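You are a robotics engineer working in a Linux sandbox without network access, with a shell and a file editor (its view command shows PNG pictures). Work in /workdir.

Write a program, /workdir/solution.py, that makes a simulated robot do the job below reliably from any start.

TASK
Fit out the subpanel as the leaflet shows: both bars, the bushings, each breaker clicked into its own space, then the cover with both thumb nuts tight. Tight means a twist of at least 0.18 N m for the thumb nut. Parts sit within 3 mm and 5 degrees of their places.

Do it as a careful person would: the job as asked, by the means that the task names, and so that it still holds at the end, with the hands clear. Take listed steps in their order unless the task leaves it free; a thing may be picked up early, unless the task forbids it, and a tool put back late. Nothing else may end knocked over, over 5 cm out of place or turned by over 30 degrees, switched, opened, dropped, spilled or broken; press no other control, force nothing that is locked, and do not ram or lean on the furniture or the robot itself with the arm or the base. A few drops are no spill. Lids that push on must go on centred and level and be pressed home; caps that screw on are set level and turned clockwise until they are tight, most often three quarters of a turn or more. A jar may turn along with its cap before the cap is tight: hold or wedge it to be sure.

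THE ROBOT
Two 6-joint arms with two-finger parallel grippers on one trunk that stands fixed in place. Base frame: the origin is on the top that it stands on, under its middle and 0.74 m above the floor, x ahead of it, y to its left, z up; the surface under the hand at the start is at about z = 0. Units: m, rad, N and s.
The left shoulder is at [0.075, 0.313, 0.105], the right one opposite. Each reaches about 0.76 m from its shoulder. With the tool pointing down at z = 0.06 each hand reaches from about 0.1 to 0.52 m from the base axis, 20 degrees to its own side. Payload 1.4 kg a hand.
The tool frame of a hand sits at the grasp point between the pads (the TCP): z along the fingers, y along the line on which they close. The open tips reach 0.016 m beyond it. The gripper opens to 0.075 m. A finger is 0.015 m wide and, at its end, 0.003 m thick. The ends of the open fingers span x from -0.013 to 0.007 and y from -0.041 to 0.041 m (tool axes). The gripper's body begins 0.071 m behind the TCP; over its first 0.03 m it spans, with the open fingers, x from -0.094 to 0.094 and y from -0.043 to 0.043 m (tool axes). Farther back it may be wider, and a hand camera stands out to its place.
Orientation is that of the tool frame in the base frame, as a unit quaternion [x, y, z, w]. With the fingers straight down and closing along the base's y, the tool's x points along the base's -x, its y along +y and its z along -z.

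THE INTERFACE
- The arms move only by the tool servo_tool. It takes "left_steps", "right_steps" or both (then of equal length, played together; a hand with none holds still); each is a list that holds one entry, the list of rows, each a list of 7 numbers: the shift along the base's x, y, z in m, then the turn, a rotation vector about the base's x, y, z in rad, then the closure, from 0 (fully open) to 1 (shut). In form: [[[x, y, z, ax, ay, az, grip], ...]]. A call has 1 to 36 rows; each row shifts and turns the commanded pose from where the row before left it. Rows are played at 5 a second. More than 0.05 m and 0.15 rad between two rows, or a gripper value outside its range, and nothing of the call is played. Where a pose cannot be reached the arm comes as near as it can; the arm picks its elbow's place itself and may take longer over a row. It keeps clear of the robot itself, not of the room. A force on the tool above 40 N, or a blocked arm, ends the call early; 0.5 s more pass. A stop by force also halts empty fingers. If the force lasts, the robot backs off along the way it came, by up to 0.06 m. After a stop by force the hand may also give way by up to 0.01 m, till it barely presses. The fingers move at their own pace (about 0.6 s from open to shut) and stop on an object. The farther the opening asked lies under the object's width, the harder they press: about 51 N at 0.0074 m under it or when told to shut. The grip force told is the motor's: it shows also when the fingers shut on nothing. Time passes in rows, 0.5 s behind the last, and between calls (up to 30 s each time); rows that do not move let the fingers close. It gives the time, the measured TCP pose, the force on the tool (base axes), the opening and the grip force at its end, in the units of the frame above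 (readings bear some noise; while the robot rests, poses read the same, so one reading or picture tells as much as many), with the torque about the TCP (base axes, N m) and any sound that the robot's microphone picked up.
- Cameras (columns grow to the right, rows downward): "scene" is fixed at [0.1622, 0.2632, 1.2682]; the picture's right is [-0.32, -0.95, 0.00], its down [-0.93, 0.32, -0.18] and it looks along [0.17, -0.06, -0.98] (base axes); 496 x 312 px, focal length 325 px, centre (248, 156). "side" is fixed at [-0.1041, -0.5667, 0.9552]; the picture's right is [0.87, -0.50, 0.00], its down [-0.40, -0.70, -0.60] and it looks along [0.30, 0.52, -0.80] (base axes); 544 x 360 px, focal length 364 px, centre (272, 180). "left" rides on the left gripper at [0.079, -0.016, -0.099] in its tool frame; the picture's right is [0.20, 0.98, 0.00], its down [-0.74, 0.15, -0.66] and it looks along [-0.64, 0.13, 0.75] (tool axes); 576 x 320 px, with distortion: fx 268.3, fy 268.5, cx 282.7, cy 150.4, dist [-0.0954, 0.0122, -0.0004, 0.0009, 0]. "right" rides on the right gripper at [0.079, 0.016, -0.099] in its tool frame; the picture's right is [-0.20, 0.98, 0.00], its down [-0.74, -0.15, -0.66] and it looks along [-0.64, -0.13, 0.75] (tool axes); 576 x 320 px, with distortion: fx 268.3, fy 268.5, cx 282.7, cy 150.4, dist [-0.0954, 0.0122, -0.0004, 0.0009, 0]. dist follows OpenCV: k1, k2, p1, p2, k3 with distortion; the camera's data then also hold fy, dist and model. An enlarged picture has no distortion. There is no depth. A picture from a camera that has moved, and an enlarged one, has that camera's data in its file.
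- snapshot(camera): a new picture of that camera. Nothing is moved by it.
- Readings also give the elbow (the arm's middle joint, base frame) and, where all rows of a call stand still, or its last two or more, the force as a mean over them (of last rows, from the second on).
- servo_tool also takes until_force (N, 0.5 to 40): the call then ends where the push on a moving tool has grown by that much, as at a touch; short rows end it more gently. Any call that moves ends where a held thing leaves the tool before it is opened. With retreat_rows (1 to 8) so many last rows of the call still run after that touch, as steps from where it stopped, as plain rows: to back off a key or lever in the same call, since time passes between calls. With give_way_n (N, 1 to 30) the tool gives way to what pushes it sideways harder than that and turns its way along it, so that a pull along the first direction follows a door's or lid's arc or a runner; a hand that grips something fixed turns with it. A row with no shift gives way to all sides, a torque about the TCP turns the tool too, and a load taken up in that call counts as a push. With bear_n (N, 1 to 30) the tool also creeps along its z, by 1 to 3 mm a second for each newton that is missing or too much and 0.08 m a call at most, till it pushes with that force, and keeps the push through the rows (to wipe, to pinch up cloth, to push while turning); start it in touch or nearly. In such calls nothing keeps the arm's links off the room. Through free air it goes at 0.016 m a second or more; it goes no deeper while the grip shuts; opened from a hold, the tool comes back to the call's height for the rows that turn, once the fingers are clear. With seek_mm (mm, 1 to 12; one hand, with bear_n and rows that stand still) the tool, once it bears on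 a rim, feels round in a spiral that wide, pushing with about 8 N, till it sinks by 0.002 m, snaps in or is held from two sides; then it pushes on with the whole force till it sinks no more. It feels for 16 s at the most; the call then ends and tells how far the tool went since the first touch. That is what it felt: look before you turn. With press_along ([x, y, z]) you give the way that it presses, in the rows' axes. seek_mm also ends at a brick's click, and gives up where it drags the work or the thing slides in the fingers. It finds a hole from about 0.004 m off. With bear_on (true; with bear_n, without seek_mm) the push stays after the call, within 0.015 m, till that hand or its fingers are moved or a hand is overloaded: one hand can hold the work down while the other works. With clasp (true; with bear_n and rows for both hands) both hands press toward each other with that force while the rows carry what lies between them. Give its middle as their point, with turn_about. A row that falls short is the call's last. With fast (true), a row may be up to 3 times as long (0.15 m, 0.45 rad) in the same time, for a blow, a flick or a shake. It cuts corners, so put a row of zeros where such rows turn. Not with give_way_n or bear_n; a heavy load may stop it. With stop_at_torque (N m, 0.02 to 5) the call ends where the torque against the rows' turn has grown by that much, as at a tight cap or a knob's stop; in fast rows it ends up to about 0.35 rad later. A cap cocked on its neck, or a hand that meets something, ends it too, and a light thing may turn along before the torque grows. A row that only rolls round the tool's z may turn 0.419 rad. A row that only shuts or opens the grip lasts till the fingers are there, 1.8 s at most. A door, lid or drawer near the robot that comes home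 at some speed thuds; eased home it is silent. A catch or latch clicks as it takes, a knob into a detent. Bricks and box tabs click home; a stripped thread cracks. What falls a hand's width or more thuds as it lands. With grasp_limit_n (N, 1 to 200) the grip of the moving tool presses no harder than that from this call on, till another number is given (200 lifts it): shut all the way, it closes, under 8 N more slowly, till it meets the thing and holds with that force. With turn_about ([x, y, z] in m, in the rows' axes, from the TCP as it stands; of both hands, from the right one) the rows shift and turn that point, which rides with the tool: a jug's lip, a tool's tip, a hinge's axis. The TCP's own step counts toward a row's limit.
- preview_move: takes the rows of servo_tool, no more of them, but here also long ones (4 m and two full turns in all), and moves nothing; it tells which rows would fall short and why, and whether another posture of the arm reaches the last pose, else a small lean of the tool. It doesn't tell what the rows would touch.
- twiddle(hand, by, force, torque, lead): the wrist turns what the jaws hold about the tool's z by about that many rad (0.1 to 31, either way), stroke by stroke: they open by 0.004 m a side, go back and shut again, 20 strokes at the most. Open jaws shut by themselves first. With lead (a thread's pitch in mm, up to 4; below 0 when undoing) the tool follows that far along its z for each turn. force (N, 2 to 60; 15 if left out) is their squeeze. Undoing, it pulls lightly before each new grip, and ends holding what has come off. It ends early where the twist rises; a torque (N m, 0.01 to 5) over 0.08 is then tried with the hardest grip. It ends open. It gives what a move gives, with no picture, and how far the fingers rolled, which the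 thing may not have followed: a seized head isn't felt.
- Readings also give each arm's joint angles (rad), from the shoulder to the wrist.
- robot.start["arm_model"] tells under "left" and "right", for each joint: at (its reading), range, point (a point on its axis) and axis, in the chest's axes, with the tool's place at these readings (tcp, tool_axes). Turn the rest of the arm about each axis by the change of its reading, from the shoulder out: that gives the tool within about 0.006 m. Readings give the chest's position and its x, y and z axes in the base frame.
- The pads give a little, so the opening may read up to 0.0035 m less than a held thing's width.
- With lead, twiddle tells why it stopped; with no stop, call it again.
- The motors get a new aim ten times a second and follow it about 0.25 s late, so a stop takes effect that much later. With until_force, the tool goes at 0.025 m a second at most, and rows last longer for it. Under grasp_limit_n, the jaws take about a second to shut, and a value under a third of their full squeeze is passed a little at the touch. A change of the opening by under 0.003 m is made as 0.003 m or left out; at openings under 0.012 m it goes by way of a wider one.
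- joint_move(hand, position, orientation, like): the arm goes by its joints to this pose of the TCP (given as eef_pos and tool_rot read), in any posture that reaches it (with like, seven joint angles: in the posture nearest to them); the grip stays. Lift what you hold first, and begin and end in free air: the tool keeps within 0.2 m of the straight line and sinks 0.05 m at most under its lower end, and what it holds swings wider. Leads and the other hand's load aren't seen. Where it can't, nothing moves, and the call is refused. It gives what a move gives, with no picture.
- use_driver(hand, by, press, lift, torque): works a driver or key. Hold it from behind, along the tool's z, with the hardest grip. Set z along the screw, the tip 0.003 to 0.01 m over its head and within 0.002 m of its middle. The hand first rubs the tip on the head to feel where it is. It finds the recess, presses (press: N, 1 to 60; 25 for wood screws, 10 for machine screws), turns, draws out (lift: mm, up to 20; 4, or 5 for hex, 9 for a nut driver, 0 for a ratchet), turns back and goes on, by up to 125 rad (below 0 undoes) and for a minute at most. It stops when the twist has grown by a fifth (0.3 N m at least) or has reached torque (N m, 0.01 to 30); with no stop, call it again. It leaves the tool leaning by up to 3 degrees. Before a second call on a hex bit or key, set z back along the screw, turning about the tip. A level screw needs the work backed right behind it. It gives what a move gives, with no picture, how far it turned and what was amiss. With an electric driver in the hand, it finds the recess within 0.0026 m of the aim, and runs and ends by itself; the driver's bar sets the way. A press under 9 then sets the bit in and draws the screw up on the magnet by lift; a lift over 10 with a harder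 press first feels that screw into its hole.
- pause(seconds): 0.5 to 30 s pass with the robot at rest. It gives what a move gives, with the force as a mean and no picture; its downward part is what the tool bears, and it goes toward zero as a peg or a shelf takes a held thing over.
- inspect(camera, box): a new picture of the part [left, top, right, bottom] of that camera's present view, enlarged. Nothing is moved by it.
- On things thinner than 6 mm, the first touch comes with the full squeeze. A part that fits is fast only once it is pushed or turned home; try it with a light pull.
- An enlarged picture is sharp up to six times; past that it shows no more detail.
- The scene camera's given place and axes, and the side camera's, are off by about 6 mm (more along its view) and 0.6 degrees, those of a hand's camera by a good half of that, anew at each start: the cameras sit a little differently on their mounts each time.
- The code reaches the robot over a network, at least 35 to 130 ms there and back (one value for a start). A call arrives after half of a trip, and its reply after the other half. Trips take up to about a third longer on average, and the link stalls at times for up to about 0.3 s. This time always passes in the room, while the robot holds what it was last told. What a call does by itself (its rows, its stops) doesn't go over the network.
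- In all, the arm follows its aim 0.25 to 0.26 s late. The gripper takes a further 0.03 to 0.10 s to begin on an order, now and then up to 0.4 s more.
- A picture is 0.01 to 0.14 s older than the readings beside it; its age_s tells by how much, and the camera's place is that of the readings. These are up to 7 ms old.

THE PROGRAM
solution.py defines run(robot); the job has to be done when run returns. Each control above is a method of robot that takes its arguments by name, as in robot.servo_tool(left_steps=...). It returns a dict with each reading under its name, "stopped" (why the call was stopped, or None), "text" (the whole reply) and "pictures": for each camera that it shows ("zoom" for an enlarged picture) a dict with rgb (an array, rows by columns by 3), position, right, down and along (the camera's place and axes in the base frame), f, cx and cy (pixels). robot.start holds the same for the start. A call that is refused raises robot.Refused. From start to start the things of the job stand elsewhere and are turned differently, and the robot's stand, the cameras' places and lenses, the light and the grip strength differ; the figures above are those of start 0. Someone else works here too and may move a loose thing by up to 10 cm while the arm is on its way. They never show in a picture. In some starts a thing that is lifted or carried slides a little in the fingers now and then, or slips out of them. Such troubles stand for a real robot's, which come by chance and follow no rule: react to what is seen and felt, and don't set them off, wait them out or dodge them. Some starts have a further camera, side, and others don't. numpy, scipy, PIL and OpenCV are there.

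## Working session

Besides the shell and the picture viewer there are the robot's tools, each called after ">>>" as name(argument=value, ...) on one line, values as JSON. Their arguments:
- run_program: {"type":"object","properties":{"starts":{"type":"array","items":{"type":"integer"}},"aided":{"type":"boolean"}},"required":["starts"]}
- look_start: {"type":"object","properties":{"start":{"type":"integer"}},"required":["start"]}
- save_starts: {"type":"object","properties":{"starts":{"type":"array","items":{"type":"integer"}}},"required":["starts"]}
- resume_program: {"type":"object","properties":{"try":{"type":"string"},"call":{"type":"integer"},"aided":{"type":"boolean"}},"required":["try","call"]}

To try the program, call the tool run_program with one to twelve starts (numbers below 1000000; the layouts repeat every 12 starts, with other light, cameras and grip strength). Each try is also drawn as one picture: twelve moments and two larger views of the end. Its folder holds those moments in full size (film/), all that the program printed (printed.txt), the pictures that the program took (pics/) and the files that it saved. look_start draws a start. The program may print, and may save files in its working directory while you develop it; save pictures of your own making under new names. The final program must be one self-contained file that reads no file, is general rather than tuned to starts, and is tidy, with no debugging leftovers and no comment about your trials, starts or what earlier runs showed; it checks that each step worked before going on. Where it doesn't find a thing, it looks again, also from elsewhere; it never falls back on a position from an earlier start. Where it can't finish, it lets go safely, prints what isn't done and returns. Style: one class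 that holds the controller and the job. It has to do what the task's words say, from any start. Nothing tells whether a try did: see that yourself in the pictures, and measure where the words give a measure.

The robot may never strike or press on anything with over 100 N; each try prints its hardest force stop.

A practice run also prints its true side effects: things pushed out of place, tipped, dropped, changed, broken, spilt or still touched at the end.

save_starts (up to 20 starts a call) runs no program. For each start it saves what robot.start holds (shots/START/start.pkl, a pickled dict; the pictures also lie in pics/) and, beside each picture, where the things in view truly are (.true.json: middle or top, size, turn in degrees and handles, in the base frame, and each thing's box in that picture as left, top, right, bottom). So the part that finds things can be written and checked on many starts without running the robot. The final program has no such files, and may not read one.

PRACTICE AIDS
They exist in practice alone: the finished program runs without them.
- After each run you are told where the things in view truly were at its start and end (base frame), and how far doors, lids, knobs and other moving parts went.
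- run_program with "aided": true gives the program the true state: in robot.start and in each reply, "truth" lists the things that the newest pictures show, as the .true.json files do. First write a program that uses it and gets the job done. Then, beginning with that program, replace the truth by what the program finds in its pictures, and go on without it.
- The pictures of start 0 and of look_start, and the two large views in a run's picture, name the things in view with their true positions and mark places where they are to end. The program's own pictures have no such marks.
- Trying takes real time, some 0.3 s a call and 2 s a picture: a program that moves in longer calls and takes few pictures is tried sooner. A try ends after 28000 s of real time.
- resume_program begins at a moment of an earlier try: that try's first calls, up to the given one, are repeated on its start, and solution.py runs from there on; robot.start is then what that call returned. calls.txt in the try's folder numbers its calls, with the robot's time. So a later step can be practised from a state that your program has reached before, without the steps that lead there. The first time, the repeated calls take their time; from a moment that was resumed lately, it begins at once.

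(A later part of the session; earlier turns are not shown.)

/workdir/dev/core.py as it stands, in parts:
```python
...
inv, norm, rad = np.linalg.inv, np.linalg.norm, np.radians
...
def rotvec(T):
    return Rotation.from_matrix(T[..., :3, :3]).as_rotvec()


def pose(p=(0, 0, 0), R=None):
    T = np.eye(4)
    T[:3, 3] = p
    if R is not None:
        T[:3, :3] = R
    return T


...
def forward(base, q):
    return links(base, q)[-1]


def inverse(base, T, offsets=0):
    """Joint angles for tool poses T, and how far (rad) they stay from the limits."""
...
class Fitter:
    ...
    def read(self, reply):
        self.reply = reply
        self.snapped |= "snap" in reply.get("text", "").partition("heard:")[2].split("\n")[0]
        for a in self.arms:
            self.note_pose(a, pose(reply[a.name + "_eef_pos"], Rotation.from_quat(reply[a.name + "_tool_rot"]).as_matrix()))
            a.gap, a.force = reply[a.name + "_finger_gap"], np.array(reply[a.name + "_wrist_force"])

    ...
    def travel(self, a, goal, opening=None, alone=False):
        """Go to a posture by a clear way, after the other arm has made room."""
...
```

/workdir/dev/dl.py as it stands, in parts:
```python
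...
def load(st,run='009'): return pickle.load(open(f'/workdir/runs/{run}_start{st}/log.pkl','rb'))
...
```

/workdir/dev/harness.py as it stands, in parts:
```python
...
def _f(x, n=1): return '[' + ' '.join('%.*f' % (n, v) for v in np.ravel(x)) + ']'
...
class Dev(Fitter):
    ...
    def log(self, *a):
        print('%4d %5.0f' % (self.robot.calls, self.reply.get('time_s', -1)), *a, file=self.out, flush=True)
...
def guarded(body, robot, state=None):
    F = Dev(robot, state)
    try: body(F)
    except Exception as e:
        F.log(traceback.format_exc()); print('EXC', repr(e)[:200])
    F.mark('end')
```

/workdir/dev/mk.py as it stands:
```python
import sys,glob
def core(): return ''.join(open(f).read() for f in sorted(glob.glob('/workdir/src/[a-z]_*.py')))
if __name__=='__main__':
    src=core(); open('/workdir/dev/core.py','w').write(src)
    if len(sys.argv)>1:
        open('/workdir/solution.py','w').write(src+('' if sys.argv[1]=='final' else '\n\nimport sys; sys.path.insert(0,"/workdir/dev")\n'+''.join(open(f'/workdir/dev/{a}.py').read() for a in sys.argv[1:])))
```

```bash
cd /workdir; cat > dev/lag.py <<'E'
import sys,pickle; sys.path.insert(0,'/workdir/dev')
from core import *
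np.set_printoptions(precision=3,suppress=True,linewidth=200)
def moves(run):
    f=open(f'/workdir/runs/{run}/moves.pkl','rb'); M=[]
    while True:
        try: M.append(pickle.load(f))
        except EOFError: return M
base={'left':np.array([.06,.3]),'right':np.array([.06,-.3])}
if __name__=='__main__':
  C={}
  for i,(h,r0,ps,r1,F,r,o) in enumerate(moves(sys.argv[1])):
    c=C.get(h,r0); c=pose(c[:3,3]+ps[-1][:3,3]-r0[:3,3], (ps[-1]@inv(r0))[:3,:3]@c[:3,:3])
    if r: c=r1
    C[h]=c
    if int(sys.argv[2])<=i<=int(sys.argv[3]): print(i,h[0],'qr',inverse(base[h],r1)[0],'qc-qr',inverse(base[h],c)[0]-inverse(base[h],r1)[0],'c-r',((c-r1)[:3,3]*1e3).round(1),np.degrees(rotvec(c@inv(r1))).round(1),'STOP' if r else '')
E
python3 dev/lag.py 013_start31 0 34; python3 -c "
import pickle; st=pickle.load(open('/workdir/shots/7/start.pkl','rb')); m=st['arm_model']['right']; print(m['range'], m['at']); print(st['text'][:1500])"
```

```text
0 l qr [ 1.889 -0.199  1.461  1.299 -0.008 -0.011] qc-qr [ 0.011 -0.008  0.014 -0.012  0.008  0.012] c-r [-2.2 -0.6 -1.2] [ 0.3  0.1 -0.2] 
1 r qr [-1.896 -0.205  1.467  1.301  0.003  0.007] qc-qr [-0.004 -0.001  0.007 -0.013 -0.003 -0.008] c-r [-1.6 -1.8 -0.6] [-0.4  0.2  0.2] 
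2 l qr [-0.861  0.395  1.229  0.892  0.678 -1.102] qc-qr [ 0.003  0.005 -0.006  0.004  0.01   0.005] c-r [0.6 0.2 0.4] [-0.2  0.2 -0.3] 
3 l qr [-1.447  0.063  1.884  0.314 -0.708  0.745] qc-qr [-0.003 -0.003  0.008 -0.014 -0.006  0.006] c-r [-0.3 -0.   0.9] [-0.3 -0.5 -0. ] 
4 l qr [-1.285  0.547  1.066  1.033 -0.187  1.629] qc-qr [-0.003  0.01  -0.009  0.009 -0.     0.003] c-r [-1.1 -0.9 -2.5] [ 0.6  0.1 -0.3] 
5 l qr [-0.93   0.267  1.627  0.336  0.227  1.498] qc-qr [ 0.     0.001  0.004 -0.014  0.005 -0.007] c-r [ 0.3 -1.6  0.3] [-0.6  0.1  0. ] 
6 l qr [-1.398  0.282  1.49   0.707 -0.297 -0.912] qc-qr [-0.002 -0.006  0.011 -0.004 -0.006 -0.007] c-r [-0.6  1.4 -0.8] [-0.  -0.1  0.4] 
7 l qr [-1.046  0.043  1.838  0.329  0.451 -0.996] qc-qr [ 0.002 -0.005  0.016 -0.02   0.009 -0.004] c-r [-0.6  0.4 -0.6] [-0.6  0.2 -0.2] 
8 l qr [ 1.921 -0.197  1.501  1.302  0.028  0.018] qc-qr [-0.001  0.001 -0.002  0.005 -0.003 -0.   ] c-r [ 0.2 -0.7 -0. ] [-0.3  0.   0. ] 
9 r qr [-0.703 -0.235  2.009  1.414 -0.543  0.156] qc-qr [ 0.004  0.003 -0.01   0.006 -0.006  0.005] c-r [1.5 0.9 2.5] [ 0.3 -0.1 -0. ] 
10 r qr [ 0.856 -0.299  2.081  1.309  0.764 -1.328] qc-qr [-0.005  0.    -0.002 -0.004  0.003 -0.012] c-r [ 1.5 -0.2  1.1] [-0.2 -0.1  0.2] 
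11 r qr [ 0.851 -0.463  2.     1.172  0.482  1.681] qc-qr [0.002 0.001 0.    0.    0.001 0.009] c-r [ 0.2  0.4 -0.2] [ 0.2  0.  -0.3] 
12 r qr [0.162 0.148 1.497 1.378 0.005 1.764] qc-qr [-0.003  0.005 -0.002  0.002 -0.006  0.003] c-r [ 0.4  0.1 -1.1] [ 0.3  0.4 -0.3] 
13 r qr [-0.899 -0.487  2.115  1.092 -0.649  1.86 ] qc-qr [-0.002 -0.     0.005 -0.008 -0.007  0.005] c-r [ 0.7 -0.5  0.2] [ 0.3 -0.4 -0.2] 
14 r qr [ 0.303 -0.169  1.875  1.334  0.173 -0.052] qc-qr [-0.001  0.003 -0.006  0.003  0.005 -0.012] c-r [ 0.9 -1.2  1. ] [-0.4  0.1  0.6] 
15 r qr [-0.031 -0.468  2.073  1.229 -0.082 -1.701] qc-qr [ 0.004 -0.001 -0.    -0.002 -0.002  0.001] c-r [0.5 1.1 0.4] [ 0.1 -0.2  0.2] 
16 r qr [ 0.295  0.044  1.832  1.237  0.413 -1.517] qc-qr [-0.004  0.006 -0.005  0.003  0.003 -0.001] c-r [ 0.6 -1.5 -0.2] [-0.2  0.2 -0.2] 
17 r qr [ 0.291  0.045  1.828  1.241  0.414 -1.519] qc-qr [-0.     0.005 -0.    -0.     0.002  0.001] c-r [ 0.3 -0.3 -1.1] [-0.2  0.2 -0.1] 
18 r qr [ 0.643  1.029  0.544  1.383 -0.183  1.972] qc-qr [-0.002  0.018 -0.03   0.04  -0.002  0.001] c-r [-3.1 -3.2 -2.4] [-0.9  1.4 -0.1] 
19 r qr [ 0.647  1.097  0.505  1.367 -0.188  1.972] qc-qr [-0.003  0.025 -0.046  0.092 -0.005 -0.003] c-r [-11.   -9.   -3.8] [-2.2  3.4  0. ] 
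20 r qr [ 0.648  1.106  0.483  1.354 -0.186  1.973] qc-qr [-0.003  0.019 -0.03   0.145 -0.006 -0.004] c-r [-22.4 -17.8  -7.5] [-4.3  6.3  0.1] 
21 r qr [ 0.646  1.091  0.591  1.401 -0.192  1.973] qc-qr [-0.001 -0.003  0.008  0.052 -0.001 -0.005] c-r [-10.4  -8.3  -1.7] [-1.9  2.6  0.2] 
22 r qr [ 0.645  1.072  0.614  1.382 -0.193  1.965] qc-qr [ 0.001 -0.005  0.008 -0.009  0.005  0.001] c-r [0.6 0.4 0. ] [-0.  -0.4 -0. ] 
23 r qr [ 0.65   1.056  0.675  1.277 -0.187  1.975] qc-qr [-0.001  0.005 -0.015  0.002  0.005 -0.002] c-r [2.7 0.2 1.5] [ 0.  -0.6  0. ] 
24 r qr [ 0.647  1.059  0.665  1.276 -0.185  1.973] qc-qr [-0.001  0.009 -0.025  0.013  0.005 -0.004] c-r [ 1.9 -0.1  1.7] [-0.1 -0.4  0.1] 
25 r qr [ 0.648  1.057  0.658  1.277 -0.181  1.974] qc-qr [-0.002  0.011 -0.018  0.011  0.    -0.006] c-r [ 0.8 -0.8 -1.1] [-0.2  0.1  0.2] 
26 r qr [ 0.647  1.086  0.477  1.356 -0.183  1.973] qc-qr [-0.001  0.047 -0.084  0.115  0.002 -0.004] c-r [-11.1  -9.1  -6.9] [-2.8  3.4  0.2] 
27 r qr [ 0.648  1.12   0.428  1.323 -0.183  1.972] qc-qr [-0.     0.044 -0.087  0.241  0.005 -0.002] c-r [-33.4 -26.5 -11.7] [-7.1  8.9  0. ] 
28 r qr [ 0.647  1.072  0.548  1.396 -0.181  1.971] qc-qr [ 0.001  0.059 -0.131  0.247  0.006  0.002] c-r [-29.4 -22.8  -1.2] [-6.3  7.8 -0.1] 
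29 r qr [ 0.65   1.045  0.552  1.401 -0.179  1.98 ] qc-qr [-0.001  0.154 -0.312  0.328  0.004 -0.004] c-r [-24.2 -20.1  -3.4] [-6.1  7.6  0.1] 
30 r qr [ 0.65   1.026  0.561  1.402 -0.179  1.979] qc-qr [-0.777 -1.342  1.722 -0.116  0.077 -0.547] c-r [-229.7 -344.3   11.2] [ -7.4   8.6 -13.4] 
31 r qr [ 0.65   0.981  0.583  1.411 -0.178  1.989] qc-qr [-2.342 -0.672  1.01  -0.087  0.265 -1.874] c-r [-432.1 -666.     9. ] [ -9.   10.2 -26.5] 
32 r qr [ 0.649  0.952  0.582  1.421 -0.179  1.991] qc-qr [-2.589  0.296 -0.342  0.266  0.271 -1.899] c-r [-633.3 -986.4   -8.2] [-11.1  12.6 -39.4] 
33 r qr [-0.125 -0.361  2.318  1.243 -0.141  1.436] qc-qr [-1.89   1.729 -2.078  0.272  0.238 -1.195] c-r [-611.7 -972.9   -4.8] [ -9.4   6.5 -39.1] 
34 r qr [-0.078 -0.356  2.317  1.152 -0.174  1.474] qc-qr [-1.936  1.724 -2.077  0.439  0.2   -1.24 ] c-r [-611.1 -970.7   -2.6] [ -5.1   6.9 -39.7] 
[[-2.58309, 3.01942], [-1.53589, 2.05949], [0.0, 0.0], [0.03491, 3.05433], [-1.53589, 1.53589], [0.03491, 3.10669], [-2.05949, 2.05949]] [0.00349, 0.43424, 0.0, 1.2692, 1.43047, 1.56748, 0.00768]
time_s: 0.0
left_eef_pos: [0.3985, 0.2973, 0.1309]
left_tool_rot: [-0.002, 1.0, -0.003, 0.002]
left_wrist_force: [-0.5, 0.3, -0.2]
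left_ft_torque: [0.02, 0.02, -0.02]
left_finger_gap: 0.075
left_grip_force: 0.2
left_joint angles: [0.005, 0.435, 0.0, 1.271, 1.435, 1.566, 0.009]
left_elbow: [0.1909, 0.2992, 0.3451]
right_eef_pos: [0.3997, -0.298, 0.131]
right_tool_rot: [0.002, 1.0, 0.002, 0.003]
right_wrist_force: [-0.2, -0.4, -0.6]
right_ft_torque: [0.02, 0.01, 0.01]
right_finger_gap: 0.075
right_grip_force: 0.1
right_joint angles: [0.003, 0.435, 0.0, 1.269, 1.431, 1.567, 0.007]
right_elbow: [0.191, -0.3, 0.3451]
chest position: [0.0, -0.0, 0.1051]
chest axes: [[1.0, 0.0, 0.0], [0.0, 1.0, 0.0], [0.0, 0.0, 1.0]]
```

```bash
cd /workdir/dev; cat > x6.py <<'E'
def body(F):
    a=F.arms[0]; C=[a.read.copy()]; Q=[a.q.copy()]
    def go(q,tag=''):
        q=np.array(q,float); n=int(np.abs(q-Q[0]).max()/0.05)+1
        P=[C[0]]+[forward(a.base,Q[0]+(q-Q[0])*(i+1)/n) for i in range(n)]
        rows=[[*map(float,B[:3,3]-A[:3,3]),*map(float,rotvec(B@inv(A))),0.0] for A,B in zip(P,P[1:])]
        for i in range(0,n,36): F.read(F.robot.servo_tool(left_steps=[rows[i:i+36]]))
        C[0]=P[-1]; Q[0]=q; j=np.array(F.reply['left_joint angles'])[[0,1,3,4,5,6]]-[0,0,0,0,1.5708,0]
        if tag: F.log(tag,_f(q,2),'err',_f(j-q,3),[l[:150] for l in F.reply['text'].split('\n') if 'reach' in l or 'stopped in' in l])
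    for q3,q2 in ((1.3,0.0),(0.9,0.3),(0.7,0.4),(0.55,0.5),(0.42,0.55)):
        go([0.9,q2,q3,1.1,0,0])
        for q4 in (1.25,1.32,1.38,1.44,1.49): go([0.9,q2,q3,q4,0,0],'q4')
        go([0.9,q2,q3,1.1,0,0],'back')
    for q3 in (0.5,0.42,0.36,0.3): go([0.9,0.6,q3,0.8,0,0],'q3')
    go([0.9,0.5,0.55,1.0,0,1.5])
    for q6 in (1.85,1.93,2.0): go([0.9,0.5,0.55,1.0,0,q6],'q6')
    go([0.9,0.2,1.2,1.0,0,1.5])
    for q6 in (1.85,1.93,2.0): go([0.9,0.2,1.2,1.0,0,q6],'q6')
    go([0.9,0.2,1.2,1.0,0,0])
    for q5 in (0.9,1.1,1.25,1.4): go([0.9,0.2,1.2,1.0,q5,0],'q5')
def run(robot): guarded(body,robot)
E
python3 mk.py harness x6
```

```text
(no output)
```

>>> run_program(starts=[31], aided=true)

```text
start 31: the program ran to its end; ended at 87 s after 53 calls; force stops 0; side effects: none; picture: runs/015_start31/film.png
truly, at the start (base frame, m): neutral bar middle [0.46, 0.076, 0.008], turned -77.0 degrees; ground bar middle [0.568, 0.033, 0.008], turned -15.0 degrees; cable bushing middle [0.497, -0.156, 0.013], turned -54.0 degrees; cable bushing middle [0.5, -0.039, 0.013], turned 124.0 degrees; cable bushing middle [0.446, -0.44, 0.013], turned 162.0 degrees; subpanel cover middle [0.271, 0.075, 0.023], turned -63.0 degrees; orange double breaker middle [0.508, -0.564, 0.025], turned 18.0 degrees; yellow breaker middle [0.439, -0.242, 0.012], turned -168.0 degrees; white breaker middle [0.259, -0.498, 0.012], turned 130.0 degrees; blue breaker middle [0.033, -0.527, 0.012], turned -70.0 degrees; yellow breaker middle [0.373, -0.708, 0.012], turned -1.0 degrees; yellow breaker middle [0.401, -0.555, 0.012], turned -179.0 degrees; white breaker middle [0.093, -0.645, 0.012], turned 59.0 degrees; thumb nut middle [0.216, -0.83, 0.008], turned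 142.0 degrees; thumb nut middle [0.378, -0.79, 0.008], turned 18.0 degrees; leaflet middle [0.655, -0.265, 0.133], turned -92.0 degrees
truly, at the end (base frame, m): neutral bar middle [0.46, 0.076, 0.008], turned -77.0 degrees; ground bar middle [0.568, 0.033, 0.008], turned -15.0 degrees; cable bushing middle [0.497, -0.156, 0.013], turned -54.0 degrees; cable bushing middle [0.5, -0.039, 0.013], turned 124.0 degrees; cable bushing middle [0.446, -0.44, 0.013], turned 162.0 degrees; subpanel cover middle [0.271, 0.075, 0.023], turned -63.0 degrees; orange double breaker middle [0.508, -0.564, 0.025], turned 18.0 degrees; yellow breaker middle [0.439, -0.242, 0.012], turned -168.0 degrees; white breaker middle [0.259, -0.498, 0.012], turned 130.0 degrees; blue breaker middle [0.033, -0.527, 0.012], turned -70.0 degrees; yellow breaker middle [0.373, -0.708, 0.012], turned -1.0 degrees; yellow breaker middle [0.401, -0.555, 0.012], turned -179.0 degrees; white breaker middle [0.093, -0.645, 0.012], turned 59.0 degrees; thumb nut middle [0.216, -0.83, 0.008], turned 142.0 degrees; thumb nut middle [0.378, -0.79, 0.008], turned 18.0 degrees; leaflet middle [0.655, -0.265, 0.133], turned -92.0 degrees
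```

```bash
cd /workdir; cut -c11-230 runs/015_start31/log.txt
```

```text
 q4 [0.90 0.00 1.30 1.25 0.00 0.00] err [-1.797 0.009 -0.008 -0.006 0.003 0.007] []
 q4 [0.90 0.00 1.30 1.32 0.00 0.00] err [-1.795 0.005 -0.008 -0.001 0.003 0.005] []
 q4 [0.90 0.00 1.30 1.38 0.00 0.00] err [-1.795 0.002 -0.003 -0.005 0.005 0.007] []
 q4 [0.90 0.00 1.30 1.44 0.00 0.00] err [-1.797 0.000 -0.001 0.000 0.003 0.007] []
 q4 [0.90 0.00 1.30 1.49 0.00 0.00] err [-1.797 -0.003 0.006 -0.005 0.002 0.003] []
 back [0.90 0.00 1.30 1.10 0.00 0.00] err [-1.797 0.000 -0.001 0.012 0.005 -0.005] []
 q4 [0.90 0.30 0.90 1.25 0.00 0.00] err [-1.799 -0.005 0.004 -0.004 0.003 0.002] []
 q4 [0.90 0.30 0.90 1.32 0.00 0.00] err [-1.799 -0.007 0.011 -0.013 0.003 0.003] []
 q4 [0.90 0.30 0.90 1.38 0.00 0.00] err [-1.797 0.004 -0.012 0.002 0.005 0.005] []
 q4 [0.90 0.30 0.90 1.44 0.00 0.00] err [-1.797 -0.002 0.002 -0.005 0.003 0.005] []
 q4 [0.90 0.30 0.90 1.49 0.00 0.00] err [-1.801 -0.002 0.004 -0.008 0.002 0.005] []
 back [0.90 0.30 0.90 1.10 0.00 0.00] err [-1.794 0.002 -0.010 0.014 0.005 0.002] []
 q4 [0.90 0.40 0.70 1.25 0.00 0.00] err [-1.794 0.001 -0.002 -0.007 0.005 0.003] []
 q4 [0.90 0.40 0.70 1.32 0.00 0.00] err [-1.794 0.010 -0.021 0.005 0.005 0.003] []
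 q4 [0.90 0.40 0.70 1.38 0.00 0.00] err [-1.797 -0.002 0.012 -0.012 0.003 0.005] []
 q4 [0.90 0.40 0.70 1.44 0.00 0.00] err [-1.799 0.003 -0.004 -0.004 0.000 0.003] []
 q4 [0.90 0.40 0.70 1.49 0.00 0.00] err [-1.801 0.003 -0.004 -0.003 0.003 0.005] []
 back [0.90 0.40 0.70 1.10 0.00 0.00] err [-1.797 -0.013 0.024 -0.004 0.003 -0.003] []
 q4 [0.90 0.50 0.55 1.25 0.00 0.00] err [-1.799 0.011 -0.028 0.008 0.002 0.002] []
 q4 [0.90 0.50 0.55 1.32 0.00 0.00] err [-1.797 0.010 -0.018 0.008 0.005 0.003] []
 q4 [0.90 0.50 0.55 1.38 0.00 0.00] err [-1.797 -0.015 0.031 -0.022 0.003 0.005] []
 q4 [0.90 0.50 0.55 1.44 0.00 0.00] err [-1.795 0.001 -0.011 0.003 0.005 0.003] []
 q4 [0.90 0.50 0.55 1.49 0.00 0.00] err [-1.797 -0.018 0.035 -0.020 0.005 0.005] []
 back [0.90 0.50 0.55 1.10 0.00 0.00] err [-1.801 -0.010 0.019 -0.002 0.002 -0.003] []
 q4 [0.90 0.55 0.42 1.25 0.00 0.00] err [-1.802 -0.028 0.062 -0.037 0.000 0.000] []
 q4 [0.90 0.55 0.42 1.32 0.00 0.00] err [-1.801 -0.044 0.090 -0.048 0.002 0.002] []
 q4 [0.90 0.55 0.42 1.38 0.00 0.00] err [-1.802 -0.021 0.037 -0.024 0.000 0.003] []
 q4 [0.90 0.55 0.42 1.44 0.00 0.00] err [-1.797 -0.021 0.043 -0.021 0.005 0.005] []
 q4 [0.90 0.55 0.42 1.49 0.00 0.00] err [-1.799 -0.023 0.043 -0.026 0.002 0.003] []
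 back [0.90 0.55 0.42 1.10 0.00 0.00] err [-1.799 -0.040 0.077 -0.032 0.000 -0.005] []
 q3 [0.90 0.60 0.50 0.80 0.00 0.00] err [-1.799 0.002 -0.013 0.012 0.002 -0.003] []
 q3 [0.90 0.60 0.42 0.80 0.00 0.00] err [-1.799 0.028 -0.060 0.034 0.002 -0.002] []
 q3 [0.90 0.60 0.36 0.80 0.00 0.00] err [-1.799 -0.028 0.054 -0.023 0.003 -0.002] []
 q3 [0.90 0.60 0.30 0.80 0.00 0.00] err [-1.797 -0.031 0.056 -0.027 0.003 -0.003] []
 q6 [0.90 0.50 0.55 1.00 0.00 1.85] err [-1.799 0.004 -0.014 0.005 -0.002 -3.697] []
 q6 [0.90 0.50 0.55 1.00 0.00 1.93] err [-1.801 -0.001 -0.005 0.005 -0.004 -3.857] []
 q6 [0.90 0.50 0.55 1.00 0.00 2.00] err [-1.799 -0.008 0.015 -0.005 -0.002 -3.995] []
 q6 [0.90 0.20 1.20 1.00 0.00 1.85] err [-1.801 0.001 -0.003 0.005 -0.004 -3.693] []
 q6 [0.90 0.20 1.20 1.00 0.00 1.93] err [-1.801 0.001 -0.004 0.007 -0.002 -3.852] []
 q6 [0.90 0.20 1.20 1.00 0.00 2.00] err [-1.801 0.004 -0.010 0.009 -0.002 -3.997] []
 q5 [0.90 0.20 1.20 1.00 0.90 0.00] err [-1.799 -0.003 -0.003 -0.009 -1.790 0.005] []
 q5 [0.90 0.20 1.20 1.00 1.10 0.00] err [-1.799 -0.008 0.010 -0.010 -2.189 0.012] []
 q5 [0.90 0.20 1.20 1.00 1.25 0.00] err [-1.801 -0.010 0.006 -0.012 -2.488 0.014] []
 q5 [0.90 0.20 1.20 1.00 1.40 0.00] err [-1.801 -0.006 0.003 -0.028 -2.791 0.030] []
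 == MARK end real 54 cpu 2 pics 0
```

```bash
cd /workdir/dev; python3 - <<'E'
s=open('x6.py').read()
s=s.replace("-[0,0,0,0,1.5708,0]","*[-1,1,1,1,-1,-1]+[0,0,0,0,1.5708,0]")
i=s.index("    for q3,q2 in"); j=s.index("def run")
s=s[:i]+'''    for q2,q3,q6 in ((0.6,0.5,1.6),(0.6,0.5,-1.6),(0.3,1.0,-1.6),(0.95,0.5,0),(0.95,0.5,1.6)):
        go([0.1,0.6,q3,1.0,0,q6]); go([0.1,q2,q3,1.1,0,q6])
        for q4 in (1.25,1.32,1.38,1.44,1.49): go([0.1,q2,q3,q4,0,q6],'q4')
    go([0.1,0.6,.5,1.0,0,0])
'''+s[j:]
open('x6.py','w').write(s)
E
python3 mk.py harness x6
```

```text
(no output)
```

>>> resume_program(try="015_start31", call=3)

```text
start 31: the program crashed; ended at 6 s after 0 calls; force stops 0; side effects: none; picture: runs/016_start31/film.png
truly, at the start (base frame, m): neutral bar middle [0.46, 0.076, 0.008], turned -77.0 degrees; ground bar middle [0.568, 0.033, 0.008], turned -15.0 degrees; cable bushing middle [0.497, -0.156, 0.013], turned -54.0 degrees; cable bushing middle [0.5, -0.039, 0.013], turned 124.0 degrees; cable bushing middle [0.446, -0.44, 0.013], turned 162.0 degrees; subpanel cover middle [0.271, 0.075, 0.023], turned -63.0 degrees; orange double breaker middle [0.508, -0.564, 0.025], turned 18.0 degrees; yellow breaker middle [0.439, -0.242, 0.012], turned -168.0 degrees; white breaker middle [0.259, -0.498, 0.012], turned 130.0 degrees; blue breaker middle [0.033, -0.527, 0.012], turned -70.0 degrees; yellow breaker middle [0.373, -0.708, 0.012], turned -1.0 degrees; yellow breaker middle [0.401, -0.555, 0.012], turned -179.0 degrees; white breaker middle [0.093, -0.645, 0.012], turned 59.0 degrees; thumb nut middle [0.216, -0.83, 0.008], turned 142.0 degrees; thumb nut middle [0.378, -0.79, 0.008], turned 18.0 degrees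; leaflet middle [0.655, -0.265, 0.133], turned -92.0 degrees
truly, at the end (base frame, m): neutral bar middle [0.46, 0.076, 0.008], turned -77.0 degrees; ground bar middle [0.568, 0.033, 0.008], turned -15.0 degrees; cable bushing middle [0.497, -0.156, 0.013], turned -54.0 degrees; cable bushing middle [0.5, -0.039, 0.013], turned 124.0 degrees; cable bushing middle [0.446, -0.44, 0.013], turned 162.0 degrees; subpanel cover middle [0.271, 0.075, 0.023], turned -63.0 degrees; orange double breaker middle [0.508, -0.564, 0.025], turned 18.0 degrees; yellow breaker middle [0.439, -0.242, 0.012], turned -168.0 degrees; white breaker middle [0.259, -0.498, 0.012], turned 130.0 degrees; blue breaker middle [0.033, -0.527, 0.012], turned -70.0 degrees; yellow breaker middle [0.373, -0.708, 0.012], turned -1.0 degrees; yellow breaker middle [0.401, -0.555, 0.012], turned -179.0 degrees; white breaker middle [0.093, -0.645, 0.012], turned 59.0 degrees; thumb nut middle [0.216, -0.83, 0.008], turned 142.0 degrees; thumb nut middle [0.378, -0.79, 0.008], turned 18.0 degrees; leaflet middle [0.655, -0.265, 0.133], turned -92.0 degrees
Traceback (most recent call last):
  File "solution.py", line 1929, in run
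    def run(robot): guarded(body,robot)
                    ~~~~~~~^^^^^^^^^^^^
  File "solution.py", line 1911, in guarded
    F = Dev(robot, state)
  File "solution.py", line 1841, in __init__
    else: super().__init__(spy)
          ~~~~~~~~~~~~~~~~^^^^^
  File "solution.py", line 1030, in __init__
    v = view(start["pictures"][source.name])
             ~~~~~~~~~~~~~~~~~^^^^^^^^^^^^^
KeyError: 'scene'
```

```bash
cd /workdir; cut -c11-230 runs/016_start31/log.txt
```

```text
(no output)
```

>>> run_program(starts=[31], aided=true)

```text
start 31: the program ran to its end; ended at 79 s after 37 calls; force stops 0; side effects: none; picture: runs/017_start31/film.png
truly, at the start (base frame, m): neutral bar middle [0.46, 0.076, 0.008], turned -77.0 degrees; ground bar middle [0.568, 0.033, 0.008], turned -15.0 degrees; cable bushing middle [0.497, -0.156, 0.013], turned -54.0 degrees; cable bushing middle [0.5, -0.039, 0.013], turned 124.0 degrees; cable bushing middle [0.446, -0.44, 0.013], turned 162.0 degrees; subpanel cover middle [0.271, 0.075, 0.023], turned -63.0 degrees; orange double breaker middle [0.508, -0.564, 0.025], turned 18.0 degrees; yellow breaker middle [0.439, -0.242, 0.012], turned -168.0 degrees; white breaker middle [0.259, -0.498, 0.012], turned 130.0 degrees; blue breaker middle [0.033, -0.527, 0.012], turned -70.0 degrees; yellow breaker middle [0.373, -0.708, 0.012], turned -1.0 degrees; yellow breaker middle [0.401, -0.555, 0.012], turned -179.0 degrees; white breaker middle [0.093, -0.645, 0.012], turned 59.0 degrees; thumb nut middle [0.216, -0.83, 0.008], turned 142.0 degrees; thumb nut middle [0.378, -0.79, 0.008], turned 18.0 degrees; leaflet middle [0.655, -0.265, 0.133], turned -92.0 degrees
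truly, at the end (base frame, m): neutral bar middle [0.46, 0.076, 0.008], turned -77.0 degrees; ground bar middle [0.568, 0.033, 0.008], turned -15.0 degrees; cable bushing middle [0.497, -0.156, 0.013], turned -54.0 degrees; cable bushing middle [0.5, -0.039, 0.013], turned 124.0 degrees; cable bushing middle [0.446, -0.44, 0.013], turned 162.0 degrees; subpanel cover middle [0.271, 0.075, 0.023], turned -63.0 degrees; orange double breaker middle [0.508, -0.564, 0.025], turned 18.0 degrees; yellow breaker middle [0.439, -0.242, 0.012], turned -168.0 degrees; white breaker middle [0.259, -0.498, 0.012], turned 130.0 degrees; blue breaker middle [0.033, -0.527, 0.012], turned -70.0 degrees; yellow breaker middle [0.373, -0.708, 0.012], turned -1.0 degrees; yellow breaker middle [0.401, -0.555, 0.012], turned -179.0 degrees; white breaker middle [0.093, -0.645, 0.012], turned 59.0 degrees; thumb nut middle [0.216, -0.83, 0.008], turned 142.0 degrees; thumb nut middle [0.378, -0.79, 0.008], turned 18.0 degrees; leaflet middle [0.655, -0.265, 0.133], turned -92.0 degrees
```

```bash
cd /workdir; cut -c11-230 runs/017_start31/log.txt
```

```text
 q4 [0.10 0.60 0.50 1.25 0.00 1.60] err [-0.002 0.007 -0.013 0.005 -0.003 -0.005] []
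 q4 [0.10 0.60 0.50 1.32 0.00 1.60] err [-0.004 0.014 -0.027 0.012 -0.005 -0.005] []
 q4 [0.10 0.60 0.50 1.38 0.00 1.60] err [-0.002 -0.005 0.013 -0.012 -0.003 -0.005] []
 q4 [0.10 0.60 0.50 1.44 0.00 1.60] err [-0.004 -0.017 0.036 -0.023 -0.003 -0.005] []
 q4 [0.10 0.60 0.50 1.49 0.00 1.60] err [-0.002 -0.022 0.045 -0.029 -0.003 -0.005] []
 q4 [0.10 0.60 0.50 1.25 0.00 -1.60] err [-0.001 0.013 -0.022 0.005 0.004 0.001] []
 q4 [0.10 0.60 0.50 1.32 0.00 -1.60] err [0.001 0.002 -0.004 -0.002 0.005 0.001] []
 q4 [0.10 0.60 0.50 1.38 0.00 -1.60] err [-0.001 0.006 -0.010 0.008 0.004 0.000] []
 q4 [0.10 0.60 0.50 1.44 0.00 -1.60] err [-0.001 0.006 -0.017 0.007 0.004 0.001] []
 q4 [0.10 0.60 0.50 1.49 0.00 -1.60] err [-0.001 0.009 -0.015 0.009 0.005 0.000] []
 q4 [0.10 0.30 1.00 1.25 0.00 -1.60] err [0.001 0.005 -0.009 -0.002 0.004 0.000] []
 q4 [0.10 0.30 1.00 1.32 0.00 -1.60] err [0.003 0.002 0.002 -0.009 0.004 0.000] []
 q4 [0.10 0.30 1.00 1.38 0.00 -1.60] err [0.003 -0.003 0.007 -0.010 0.005 0.000] []
 q4 [0.10 0.30 1.00 1.44 0.00 -1.60] err [0.003 0.004 -0.012 0.005 0.004 0.000] []
 q4 [0.10 0.30 1.00 1.49 0.00 -1.60] err [0.003 0.005 -0.007 -0.001 0.004 0.000] []
 q4 [0.10 0.95 0.50 1.25 0.00 0.00] err [-0.001 -0.002 0.008 -0.006 -0.002 -0.003] []
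 q4 [0.10 0.95 0.50 1.32 0.00 0.00] err [-0.002 0.005 -0.011 0.008 -0.003 -0.003] []
 q4 [0.10 0.95 0.50 1.38 0.00 0.00] err [-0.001 -0.002 0.003 -0.003 -0.003 -0.003] []
 q4 [0.10 0.95 0.50 1.44 0.00 0.00] err [0.001 0.001 -0.010 0.007 -0.002 -0.003] []
 q4 [0.10 0.95 0.50 1.49 0.00 0.00] err [-0.001 -0.002 -0.006 0.004 -0.000 -0.003] []
 q4 [0.10 0.95 0.50 1.25 0.00 1.60] err [-0.001 -0.016 0.034 -0.023 -0.003 -0.003] []
 q4 [0.10 0.95 0.50 1.32 0.00 1.60] err [-0.002 0.005 -0.018 0.008 -0.003 -0.003] []
 q4 [0.10 0.95 0.50 1.38 0.00 1.60] err [-0.002 -0.002 0.003 -0.005 -0.002 -0.003] []
 q4 [0.10 0.95 0.50 1.44 0.00 1.60] err [-0.001 -0.008 0.018 -0.018 -0.002 -0.003] []
 q4 [0.10 0.95 0.50 1.49 0.00 1.60] err [-0.002 -0.013 0.031 -0.026 -0.002 -0.003] []
 == MARK end real 52 cpu 2 pics 0
```

```bash
cd /workdir/dev; cat > x6.py <<'E'
def body(F):
    a=F.arms[1]; F.travel(a,np.array([0.645,0.9,0.65,1.2,-0.18,1.9])); C=[a.read.copy()]; Q=[a.q.copy()]
    def go(q,tag=''):
        q=np.array(q,float); n=int(np.abs(q-Q[0]).max()/0.05)+1
        P=[C[0]]+[forward(a.base,Q[0]+(q-Q[0])*(i+1)/n) for i in range(n)]
        rows=[[*map(float,B[:3,3]-A[:3,3]),*map(float,rotvec(B@inv(A))),0.7] for A,B in zip(P,P[1:])]
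        for i in range(0,n,36): F.read(F.robot.servo_tool(right_steps=[rows[i:i+36]]))
        C[0]=P[-1]; Q[0]=q; j=np.array(F.reply['right_joint angles'])[[0,1,3,4,5,6]]*[1,1,1,1,1,1]-[0,0,0,0,1.5708,0]
        if tag: F.log(tag,_f(q,2),'err',_f(j-q,3),_f(a.force,0),[l[:150] for l in F.reply['text'].split('\n') if 'reach' in l or 'stopped in' in l])
    for q2,q3 in ((0.95,0.5),(1.06,0.5),(1.08,0.44)):
        go([0.645,q2,q3,1.25,-0.18,1.97])
        for q4 in (1.32,1.38,1.44,1.44,1.49): go([0.645,q2,q3,q4,-0.18,1.97],'q4')
    go([0.645,0.8,.7,1.2,-0.18,1.97])
def run(robot): guarded(body,robot,'/workdir/runs/013_start31/state_49.pkl')
E
python3 mk.py harness x6
```

```text
(no output)
```

>>> resume_program(try="013_start31", call=49)

```text
start 31: the program ran to its end; ended at 128 s after 20 calls; force stops 0; side effects: none; picture: runs/018_start31/film.png
truly, at the start (base frame, m): neutral bar middle [0.46, 0.076, 0.008], turned -77.0 degrees; ground bar middle [0.568, 0.033, 0.008], turned -15.0 degrees; cable bushing middle [0.497, -0.156, 0.013], turned -54.0 degrees; cable bushing middle [0.5, -0.039, 0.013], turned 124.0 degrees; cable bushing middle [0.446, -0.44, 0.013], turned 162.0 degrees; subpanel cover middle [0.271, 0.075, 0.023], turned -63.0 degrees; orange double breaker middle [0.508, -0.564, 0.025], turned 18.0 degrees; yellow breaker middle [0.439, -0.242, 0.012], turned -168.0 degrees; white breaker middle [0.259, -0.498, 0.012], turned 130.0 degrees; blue breaker middle [0.033, -0.527, 0.012], turned -70.0 degrees; yellow breaker middle [0.373, -0.708, 0.012], turned -1.0 degrees; yellow breaker middle [0.401, -0.555, 0.012], turned -179.0 degrees; white breaker middle [0.093, -0.645, 0.012], turned 59.0 degrees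; thumb nut middle [0.216, -0.83, 0.008], turned 142.0 degrees; thumb nut middle [0.378, -0.79, 0.008], turned 18.0 degrees; leaflet middle [0.655, -0.265, 0.133], turned -92.0 degrees
truly, at the end (base frame, m): neutral bar middle [0.46, 0.076, 0.008], turned -77.0 degrees; ground bar middle [0.568, 0.033, 0.008], turned -15.0 degrees; cable bushing middle [0.497, -0.156, 0.013], turned -54.0 degrees; cable bushing middle [0.5, -0.039, 0.013], turned 124.0 degrees; cable bushing middle [0.446, -0.44, 0.013], turned 162.0 degrees; subpanel cover middle [0.271, 0.075, 0.023], turned -63.0 degrees; orange double breaker middle [0.508, -0.564, 0.025], turned 18.0 degrees; yellow breaker middle [0.439, -0.242, 0.012], turned -168.0 degrees; white breaker middle [0.259, -0.498, 0.012], turned 130.0 degrees; blue breaker middle [0.033, -0.527, 0.012], turned -70.0 degrees; yellow breaker middle [0.373, -0.708, 0.012], turned -1.0 degrees; yellow breaker middle [0.401, -0.555, 0.012], turned -179.0 degrees; white breaker middle [0.093, -0.645, 0.012], turned 59.0 degrees; thumb nut middle [0.216, -0.83, 0.008], turned 142.0 degrees; thumb nut middle [0.378, -0.79, 0.008], turned 18.0 degrees; leaflet middle [0.655, -0.265, 0.133], turned -92.0 degrees
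```

```bash
cd /workdir; cut -c11-230 runs/018_start31/log.txt
```

```text
   mv r 29 [475.4 98.4 128.5] miss [1.4 -1.6 1.7][-0.0 -0.5 0.0] F [-4 -3 -2] gap 75.0   
 q4 [0.65 0.95 0.50 1.32 -0.18 1.97] err [0.004 -0.004 0.015 -0.009 -0.007 0.004] [3 2 1] []
 q4 [0.65 0.95 0.50 1.38 -0.18 1.97] err [0.003 -0.004 0.010 -0.010 -0.009 0.009] [-3 -3 0] []
 q4 [0.65 0.95 0.50 1.44 -0.18 1.97] err [0.001 -0.006 0.015 -0.054 -0.009 0.007] [-4 -3 -2] []
 q4 [0.65 0.95 0.50 1.44 -0.18 1.97] err [0.001 -0.004 0.011 -0.056 -0.009 0.007] [-4 -3 -2] []
 q4 [0.65 0.95 0.50 1.49 -0.18 1.97] err [0.003 -0.011 0.029 -0.092 -0.005 0.007] [-4 -3 -2] []
 q4 [0.65 1.06 0.50 1.32 -0.18 1.97] err [0.001 -0.022 0.045 -0.023 -0.007 0.009] [2 2 0] []
 q4 [0.65 1.06 0.50 1.38 -0.18 1.97] err [0.001 -0.035 0.071 -0.041 -0.007 0.007] [-3 -2 -1] []
 q4 [0.65 1.06 0.50 1.44 -0.18 1.97] err [0.003 -0.018 0.045 -0.052 -0.007 0.007] [3 3 -0] []
 q4 [0.65 1.06 0.50 1.44 -0.18 1.97] err [0.003 -0.018 0.046 -0.052 -0.007 0.007] [3 3 -1] []
 q4 [0.65 1.06 0.50 1.49 -0.18 1.97] err [0.004 -0.009 0.031 -0.102 -0.007 0.007] [2 2 -1] []
 q4 [0.65 1.08 0.44 1.32 -0.18 1.97] err [0.004 -0.035 0.080 -0.044 -0.005 0.009] [5 3 2] []
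 q4 [0.65 1.08 0.44 1.38 -0.18 1.97] err [0.001 -0.026 0.045 -0.033 -0.007 0.007] [-3 -2 -0] []
 q4 [0.65 1.08 0.44 1.44 -0.18 1.97] err [0.001 -0.035 0.071 -0.070 -0.007 0.007] [-3 -2 -2] []
 q4 [0.65 1.08 0.44 1.44 -0.18 1.97] err [0.001 -0.033 0.068 -0.070 -0.007 0.007] [-4 -2 -0] []
 q4 [0.65 1.08 0.44 1.49 -0.18 1.97] err [0.001 -0.026 0.054 -0.118 -0.009 0.007] [0 0 -0] []
 == MARK end real 17 cpu 2 pics 0
```

```bash
cd /workdir/dev; python3 - <<'E'
s=open('x6.py').read()
s=s.replace("def go(q,tag=''):","def go(q,tag='',grip=0.7):").replace(",0.7] for A,B",",grip] for A,B")
i=s.index("    for q2,q3 in"); j=s.index("def run")
s=s[:i]+'''    for q,g in (([.645,.9,.5,1.49,-.18,1.97],.7),([.645,.9,.5,1.49,-.18,1.97],0),([.645,.9,.5,1.49,0,1.97],0),([.645,.9,.5,1.49,0,1.0],0),([.645,.9,.5,1.49,0,0],0),([.645,.6,.5,1.49,0,0],0),([.645,.4,1.0,1.49,0,0],0),([.645,.1,1.5,1.49,0,0],0),([.1,.1,1.5,1.49,0,0],0),([.1,.4,1.0,1.49,0,0],0),([.1,.4,1.0,1.49,0,1.6],0),([.1,.4,1.0,1.49,0,-1.6],0.7)):
        go(np.array(q)-[0,0,0,.2,0,0],'',g); go(q,'g%.1f'%g,g)
'''+s[j:]
open('x6.py','w').write(s)
E
python3 mk.py harness x6; grep CAL ../runs/013_start*/log.txt | cut -c1-200
```

```text
../runs/013_start13/log.txt:  50   107 CAL left [1.60 -0.12 -1.22 0.61 0.58 2.14 0.08 0.25 0.64 0.24] [-1.3 2.0 5.3][0.1 -0.0 0.1] sd [0.8 1.0 1.1][0.1 0.2 0.2]
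../runs/013_start13/log.txt:  50   107 CAL right [0.43 -0.24 -1.37 -2.13 -2.34 1.51 0.08 0.26 0.54 0.50] [1.1 1.0 -5.4][-0.0 -0.3 -0.2] sd [0.8 0.8 1.0][0.1 0.2 0.2]
../runs/013_start13/log.txt:  50   107 CAL scene [-6.1 -6.2 -3.5][0.0 -0.1 -1.1] box [295.5 156.4 0.0][0.0 0.1 1.0]
../runs/013_start31/log.txt:  49   101 CAL left [-1.88 -0.27 -0.99 -0.79 -0.81 -1.18 0.06 0.21 0.49 0.42] [-3.0 -2.4 1.0][0.4 0.2 0.3] sd [1.0 1.1 1.2][0.2 0.2 0.2]
../runs/013_start31/log.txt:  49   101 CAL right [-0.95 -0.58 -0.14 2.35 1.39 1.37 0.07 0.27 0.56 0.15] [-0.2 -4.9 6.5][-0.1 -0.2 -0.1] sd [0.8 1.0 1.1][0.1 0.2 0.2]
../runs/013_start31/log.txt:  49   101 CAL scene [0.4 1.7 3.5][-0.4 0.0 1.2] box [281.6 -307.1 0.1][-0.0 0.0 -1.3]
```

>>> resume_program(try="013_start31", call=49)

```text
start 31: the program ran to its end; ended at 172 s after 26 calls; force stops 0; side effects: none; picture: runs/019_start31/film.png
truly, at the start (base frame, m): neutral bar middle [0.46, 0.076, 0.008], turned -77.0 degrees; ground bar middle [0.568, 0.033, 0.008], turned -15.0 degrees; cable bushing middle [0.497, -0.156, 0.013], turned -54.0 degrees; cable bushing middle [0.5, -0.039, 0.013], turned 124.0 degrees; cable bushing middle [0.446, -0.44, 0.013], turned 162.0 degrees; subpanel cover middle [0.271, 0.075, 0.023], turned -63.0 degrees; orange double breaker middle [0.508, -0.564, 0.025], turned 18.0 degrees; yellow breaker middle [0.439, -0.242, 0.012], turned -168.0 degrees; white breaker middle [0.259, -0.498, 0.012], turned 130.0 degrees; blue breaker middle [0.033, -0.527, 0.012], turned -70.0 degrees; yellow breaker middle [0.373, -0.708, 0.012], turned -1.0 degrees; yellow breaker middle [0.401, -0.555, 0.012], turned -179.0 degrees; white breaker middle [0.093, -0.645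, 0.012], turned 59.0 degrees; thumb nut middle [0.216, -0.83, 0.008], turned 142.0 degrees; thumb nut middle [0.378, -0.79, 0.008], turned 18.0 degrees; leaflet middle [0.655, -0.265, 0.133], turned -92.0 degrees
truly, at the end (base frame, m): neutral bar middle [0.46, 0.076, 0.008], turned -77.0 degrees; ground bar middle [0.568, 0.033, 0.008], turned -15.0 degrees; cable bushing middle [0.497, -0.156, 0.013], turned -54.0 degrees; cable bushing middle [0.5, -0.039, 0.013], turned 124.0 degrees; cable bushing middle [0.446, -0.44, 0.013], turned 162.0 degrees; subpanel cover middle [0.271, 0.075, 0.023], turned -63.0 degrees; orange double breaker middle [0.508, -0.564, 0.025], turned 18.0 degrees; yellow breaker middle [0.439, -0.242, 0.012], turned -168.0 degrees; white breaker middle [0.259, -0.498, 0.012], turned 130.0 degrees; blue breaker middle [0.033, -0.527, 0.012], turned -70.0 degrees; yellow breaker middle [0.373, -0.708, 0.012], turned -1.0 degrees; yellow breaker middle [0.401, -0.555, 0.012], turned -179.0 degrees; white breaker middle [0.093, -0.645, 0.012], turned 59.0 degrees; thumb nut middle [0.216, -0.83, 0.008], turned 142.0 degrees; thumb nut middle [0.378, -0.79, 0.008], turned 18.0 degrees; leaflet middle [0.655, -0.265, 0.133], turned -92.0 degrees
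```

```bash
cd /workdir; cut -c11-230 runs/019_start31/log.txt
```

```text
   mv r 29 [473.9 97.5 125.2] miss [-0.0 -2.5 -1.7][0.0 0.2 0.1] F [0 1 -0] gap 75.0   
 g0.7 [0.65 0.90 0.50 1.49 -0.18 1.97] err [0.003 -0.001 0.001 -0.097 0.000 0.006] [-3 -2 -2] []
 g0.0 [0.65 0.90 0.50 1.49 -0.18 1.97] err [0.004 0.002 -0.008 -0.095 0.000 0.006] [1 1 -1] []
 g0.0 [0.65 0.90 0.50 1.49 0.00 1.97] err [0.006 0.016 -0.048 -0.106 0.002 0.004] [-2 -2 -2] []
 g0.0 [0.65 0.90 0.50 1.49 0.00 1.00] err [0.001 0.013 -0.036 -0.106 -0.005 0.004] [1 2 -2] []
 g0.0 [0.65 0.90 0.50 1.49 0.00 0.00] err [-0.001 0.008 -0.022 -0.097 -0.009 0.003] [2 3 -0] []
 g0.0 [0.65 0.60 0.50 1.49 0.00 0.00] err [0.001 0.027 -0.057 -0.066 -0.007 0.005] [2 1 0] []
 g0.0 [0.65 0.40 1.00 1.49 0.00 0.00] err [-0.003 0.010 -0.019 0.006 -0.011 0.002] [2 2 2] []
 g0.0 [0.65 0.10 1.50 1.49 0.00 0.00] err [-0.001 0.008 -0.018 0.011 -0.009 0.002] [2 0 1] []
 g0.0 [0.10 0.10 1.50 1.49 0.00 0.00] err [-0.001 0.003 -0.015 0.011 -0.007 0.003] [-0 0 -0] []
 g0.0 [0.10 0.40 1.00 1.49 0.00 0.00] err [0.003 0.012 -0.024 0.002 -0.009 0.003] [4 0 2] []
 g0.0 [0.10 0.40 1.00 1.49 0.00 1.60] err [0.005 -0.007 0.005 -0.010 0.000 0.009] [-2 0 -1] []
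 g0.7 [0.10 0.40 1.00 1.49 0.00 -1.60] err [0.005 0.021 -0.042 0.002 0.003 0.010] [4 0 0] []
 == MARK end real 45 cpu 2 pics 0
```

```bash
cd /workdir/dev; python3 - <<'E'
s=open('x6.py').read()
s=s.replace("F.travel(a,np.array([0.645,0.9,0.65,1.2,-0.18,1.9])); ","")
i=s.index("    for q,g in"); j=s.index("def run")
s=s[:i]+'''    go([0,.2,1.2,1.2,0,0])
    for q in ([0,.4,.5,1.49,0,0],[.3,.4,.5,1.49,0,0],[.645,.4,.5,1.49,0,0],[.645,.6,.5,1.49,0,0],[.645,.9,.5,1.49,0,0],[.645,.9,.7,1.49,0,0],[.645,.7,.9,1.49,0,0],[.645,.6,.7,1.49,0,0],[.9,.6,.5,1.49,0,0],[.9,.6,.5,1.2,0,0],[.645,.4,.5,1.49,0,0],[-.645,.4,.5,1.49,0,0],[-.645,.8,.5,1.49,0,0]):
        go(np.array(q)-[0,0,0,.2,0,0]); go(q,'g')
'''+s[j:].replace(",'/workdir/runs/013_start31/state_49.pkl'","")
open('x6.py','w').write(s)
E
python3 mk.py harness x6
```

```text
(no output)
```

>>> run_program(starts=[31], aided=true)

```text
start 31: the program ran to its end; ended at 48 s after 27 calls; force stops 0; side effects: none; picture: runs/020_start31/film.png
truly, at the start (base frame, m): neutral bar middle [0.46, 0.076, 0.008], turned -77.0 degrees; ground bar middle [0.568, 0.033, 0.008], turned -15.0 degrees; cable bushing middle [0.497, -0.156, 0.013], turned -54.0 degrees; cable bushing middle [0.5, -0.039, 0.013], turned 124.0 degrees; cable bushing middle [0.446, -0.44, 0.013], turned 162.0 degrees; subpanel cover middle [0.271, 0.075, 0.023], turned -63.0 degrees; orange double breaker middle [0.508, -0.564, 0.025], turned 18.0 degrees; yellow breaker middle [0.439, -0.242, 0.012], turned -168.0 degrees; white breaker middle [0.259, -0.498, 0.012], turned 130.0 degrees; blue breaker middle [0.033, -0.527, 0.012], turned -70.0 degrees; yellow breaker middle [0.373, -0.708, 0.012], turned -1.0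 degrees; yellow breaker middle [0.401, -0.555, 0.012], turned -179.0 degrees; white breaker middle [0.093, -0.645, 0.012], turned 59.0 degrees; thumb nut middle [0.216, -0.83, 0.008], turned 142.0 degrees; thumb nut middle [0.378, -0.79, 0.008], turned 18.0 degrees; leaflet middle [0.655, -0.265, 0.133], turned -92.0 degrees
truly, at the end (base frame, m): neutral bar middle [0.46, 0.076, 0.008], turned -77.0 degrees; ground bar middle [0.568, 0.033, 0.008], turned -15.0 degrees; cable bushing middle [0.497, -0.156, 0.013], turned -54.0 degrees; cable bushing middle [0.5, -0.039, 0.013], turned 124.0 degrees; cable bushing middle [0.446, -0.44, 0.013], turned 162.0 degrees; subpanel cover middle [0.271, 0.075, 0.023], turned -63.0 degrees; orange double breaker middle [0.508, -0.564, 0.025], turned 18.0 degrees; yellow breaker middle [0.439, -0.242, 0.012], turned -168.0 degrees; white breaker middle [0.259, -0.498, 0.012], turned 130.0 degrees; blue breaker middle [0.033, -0.527, 0.012], turned -70.0 degrees; yellow breaker middle [0.373, -0.708, 0.012], turned -1.0 degrees; yellow breaker middle [0.401, -0.555, 0.012], turned -179.0 degrees; white breaker middle [0.093, -0.645, 0.012], turned 59.0 degrees; thumb nut middle [0.216, -0.83, 0.008], turned 142.0 degrees; thumb nut middle [0.378, -0.79, 0.008], turned 18.0 degrees; cable staple carton middle [0.67, -0.8, 0.035], turned -99.0 degrees
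```

```bash
cd /workdir; cut -c11-230 runs/020_start31/log.txt
```

```text
 g [0.00 0.40 0.50 1.49 0.00 0.00] err [0.000 0.022 -0.048 -0.033 0.002 0.002] [2 1 1] []
 g [0.30 0.40 0.50 1.49 0.00 0.00] err [0.000 -0.021 0.038 -0.020 0.002 0.002] [2 0 2] []
 g [0.65 0.40 0.50 1.49 0.00 0.00] err [0.004 0.014 -0.025 -0.024 0.005 0.003] [2 0 1] []
 g [0.65 0.60 0.50 1.49 0.00 0.00] err [-0.001 -0.024 0.048 -0.043 -0.002 0.000] [-1 -1 -1] []
 g [0.65 0.90 0.50 1.49 0.00 0.00] err [-0.001 -0.005 0.010 -0.089 -0.004 0.000] [3 1 -0] []
 g [0.65 0.90 0.70 1.49 0.00 0.00] err [0.004 -0.022 0.033 -0.041 0.003 0.002] [2 0 -0] []
 g [0.65 0.70 0.90 1.49 0.00 0.00] err [-0.001 -0.004 -0.001 -0.015 0.002 0.002] [2 1 0] []
 g [0.65 0.60 0.70 1.49 0.00 0.00] err [-0.001 0.002 0.007 -0.026 0.000 -0.003] [3 2 2] []
 g [0.90 0.60 0.50 1.49 0.00 0.00] err [0.001 -0.001 -0.003 -0.040 0.002 0.002] [-2 -3 -3] []
 g [0.90 0.60 0.50 1.20 0.00 0.00] err [0.001 -0.003 0.001 -0.006 0.002 0.002] [-2 -3 -2] []
 g [0.65 0.40 0.50 1.49 0.00 0.00] err [0.003 0.001 0.001 -0.019 0.002 0.000] [0 2 2] []
 g [-0.65 0.40 0.50 1.49 0.00 0.00] err [-0.003 -0.011 0.015 -0.008 0.002 -0.002] [-1 2 -1] []
 g [-0.65 0.80 0.50 1.49 0.00 0.00] err [-0.004 0.001 0.001 -0.041 0.003 -0.002] [3 -2 -0] []
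 == MARK end real 31 cpu 2 pics 0
```

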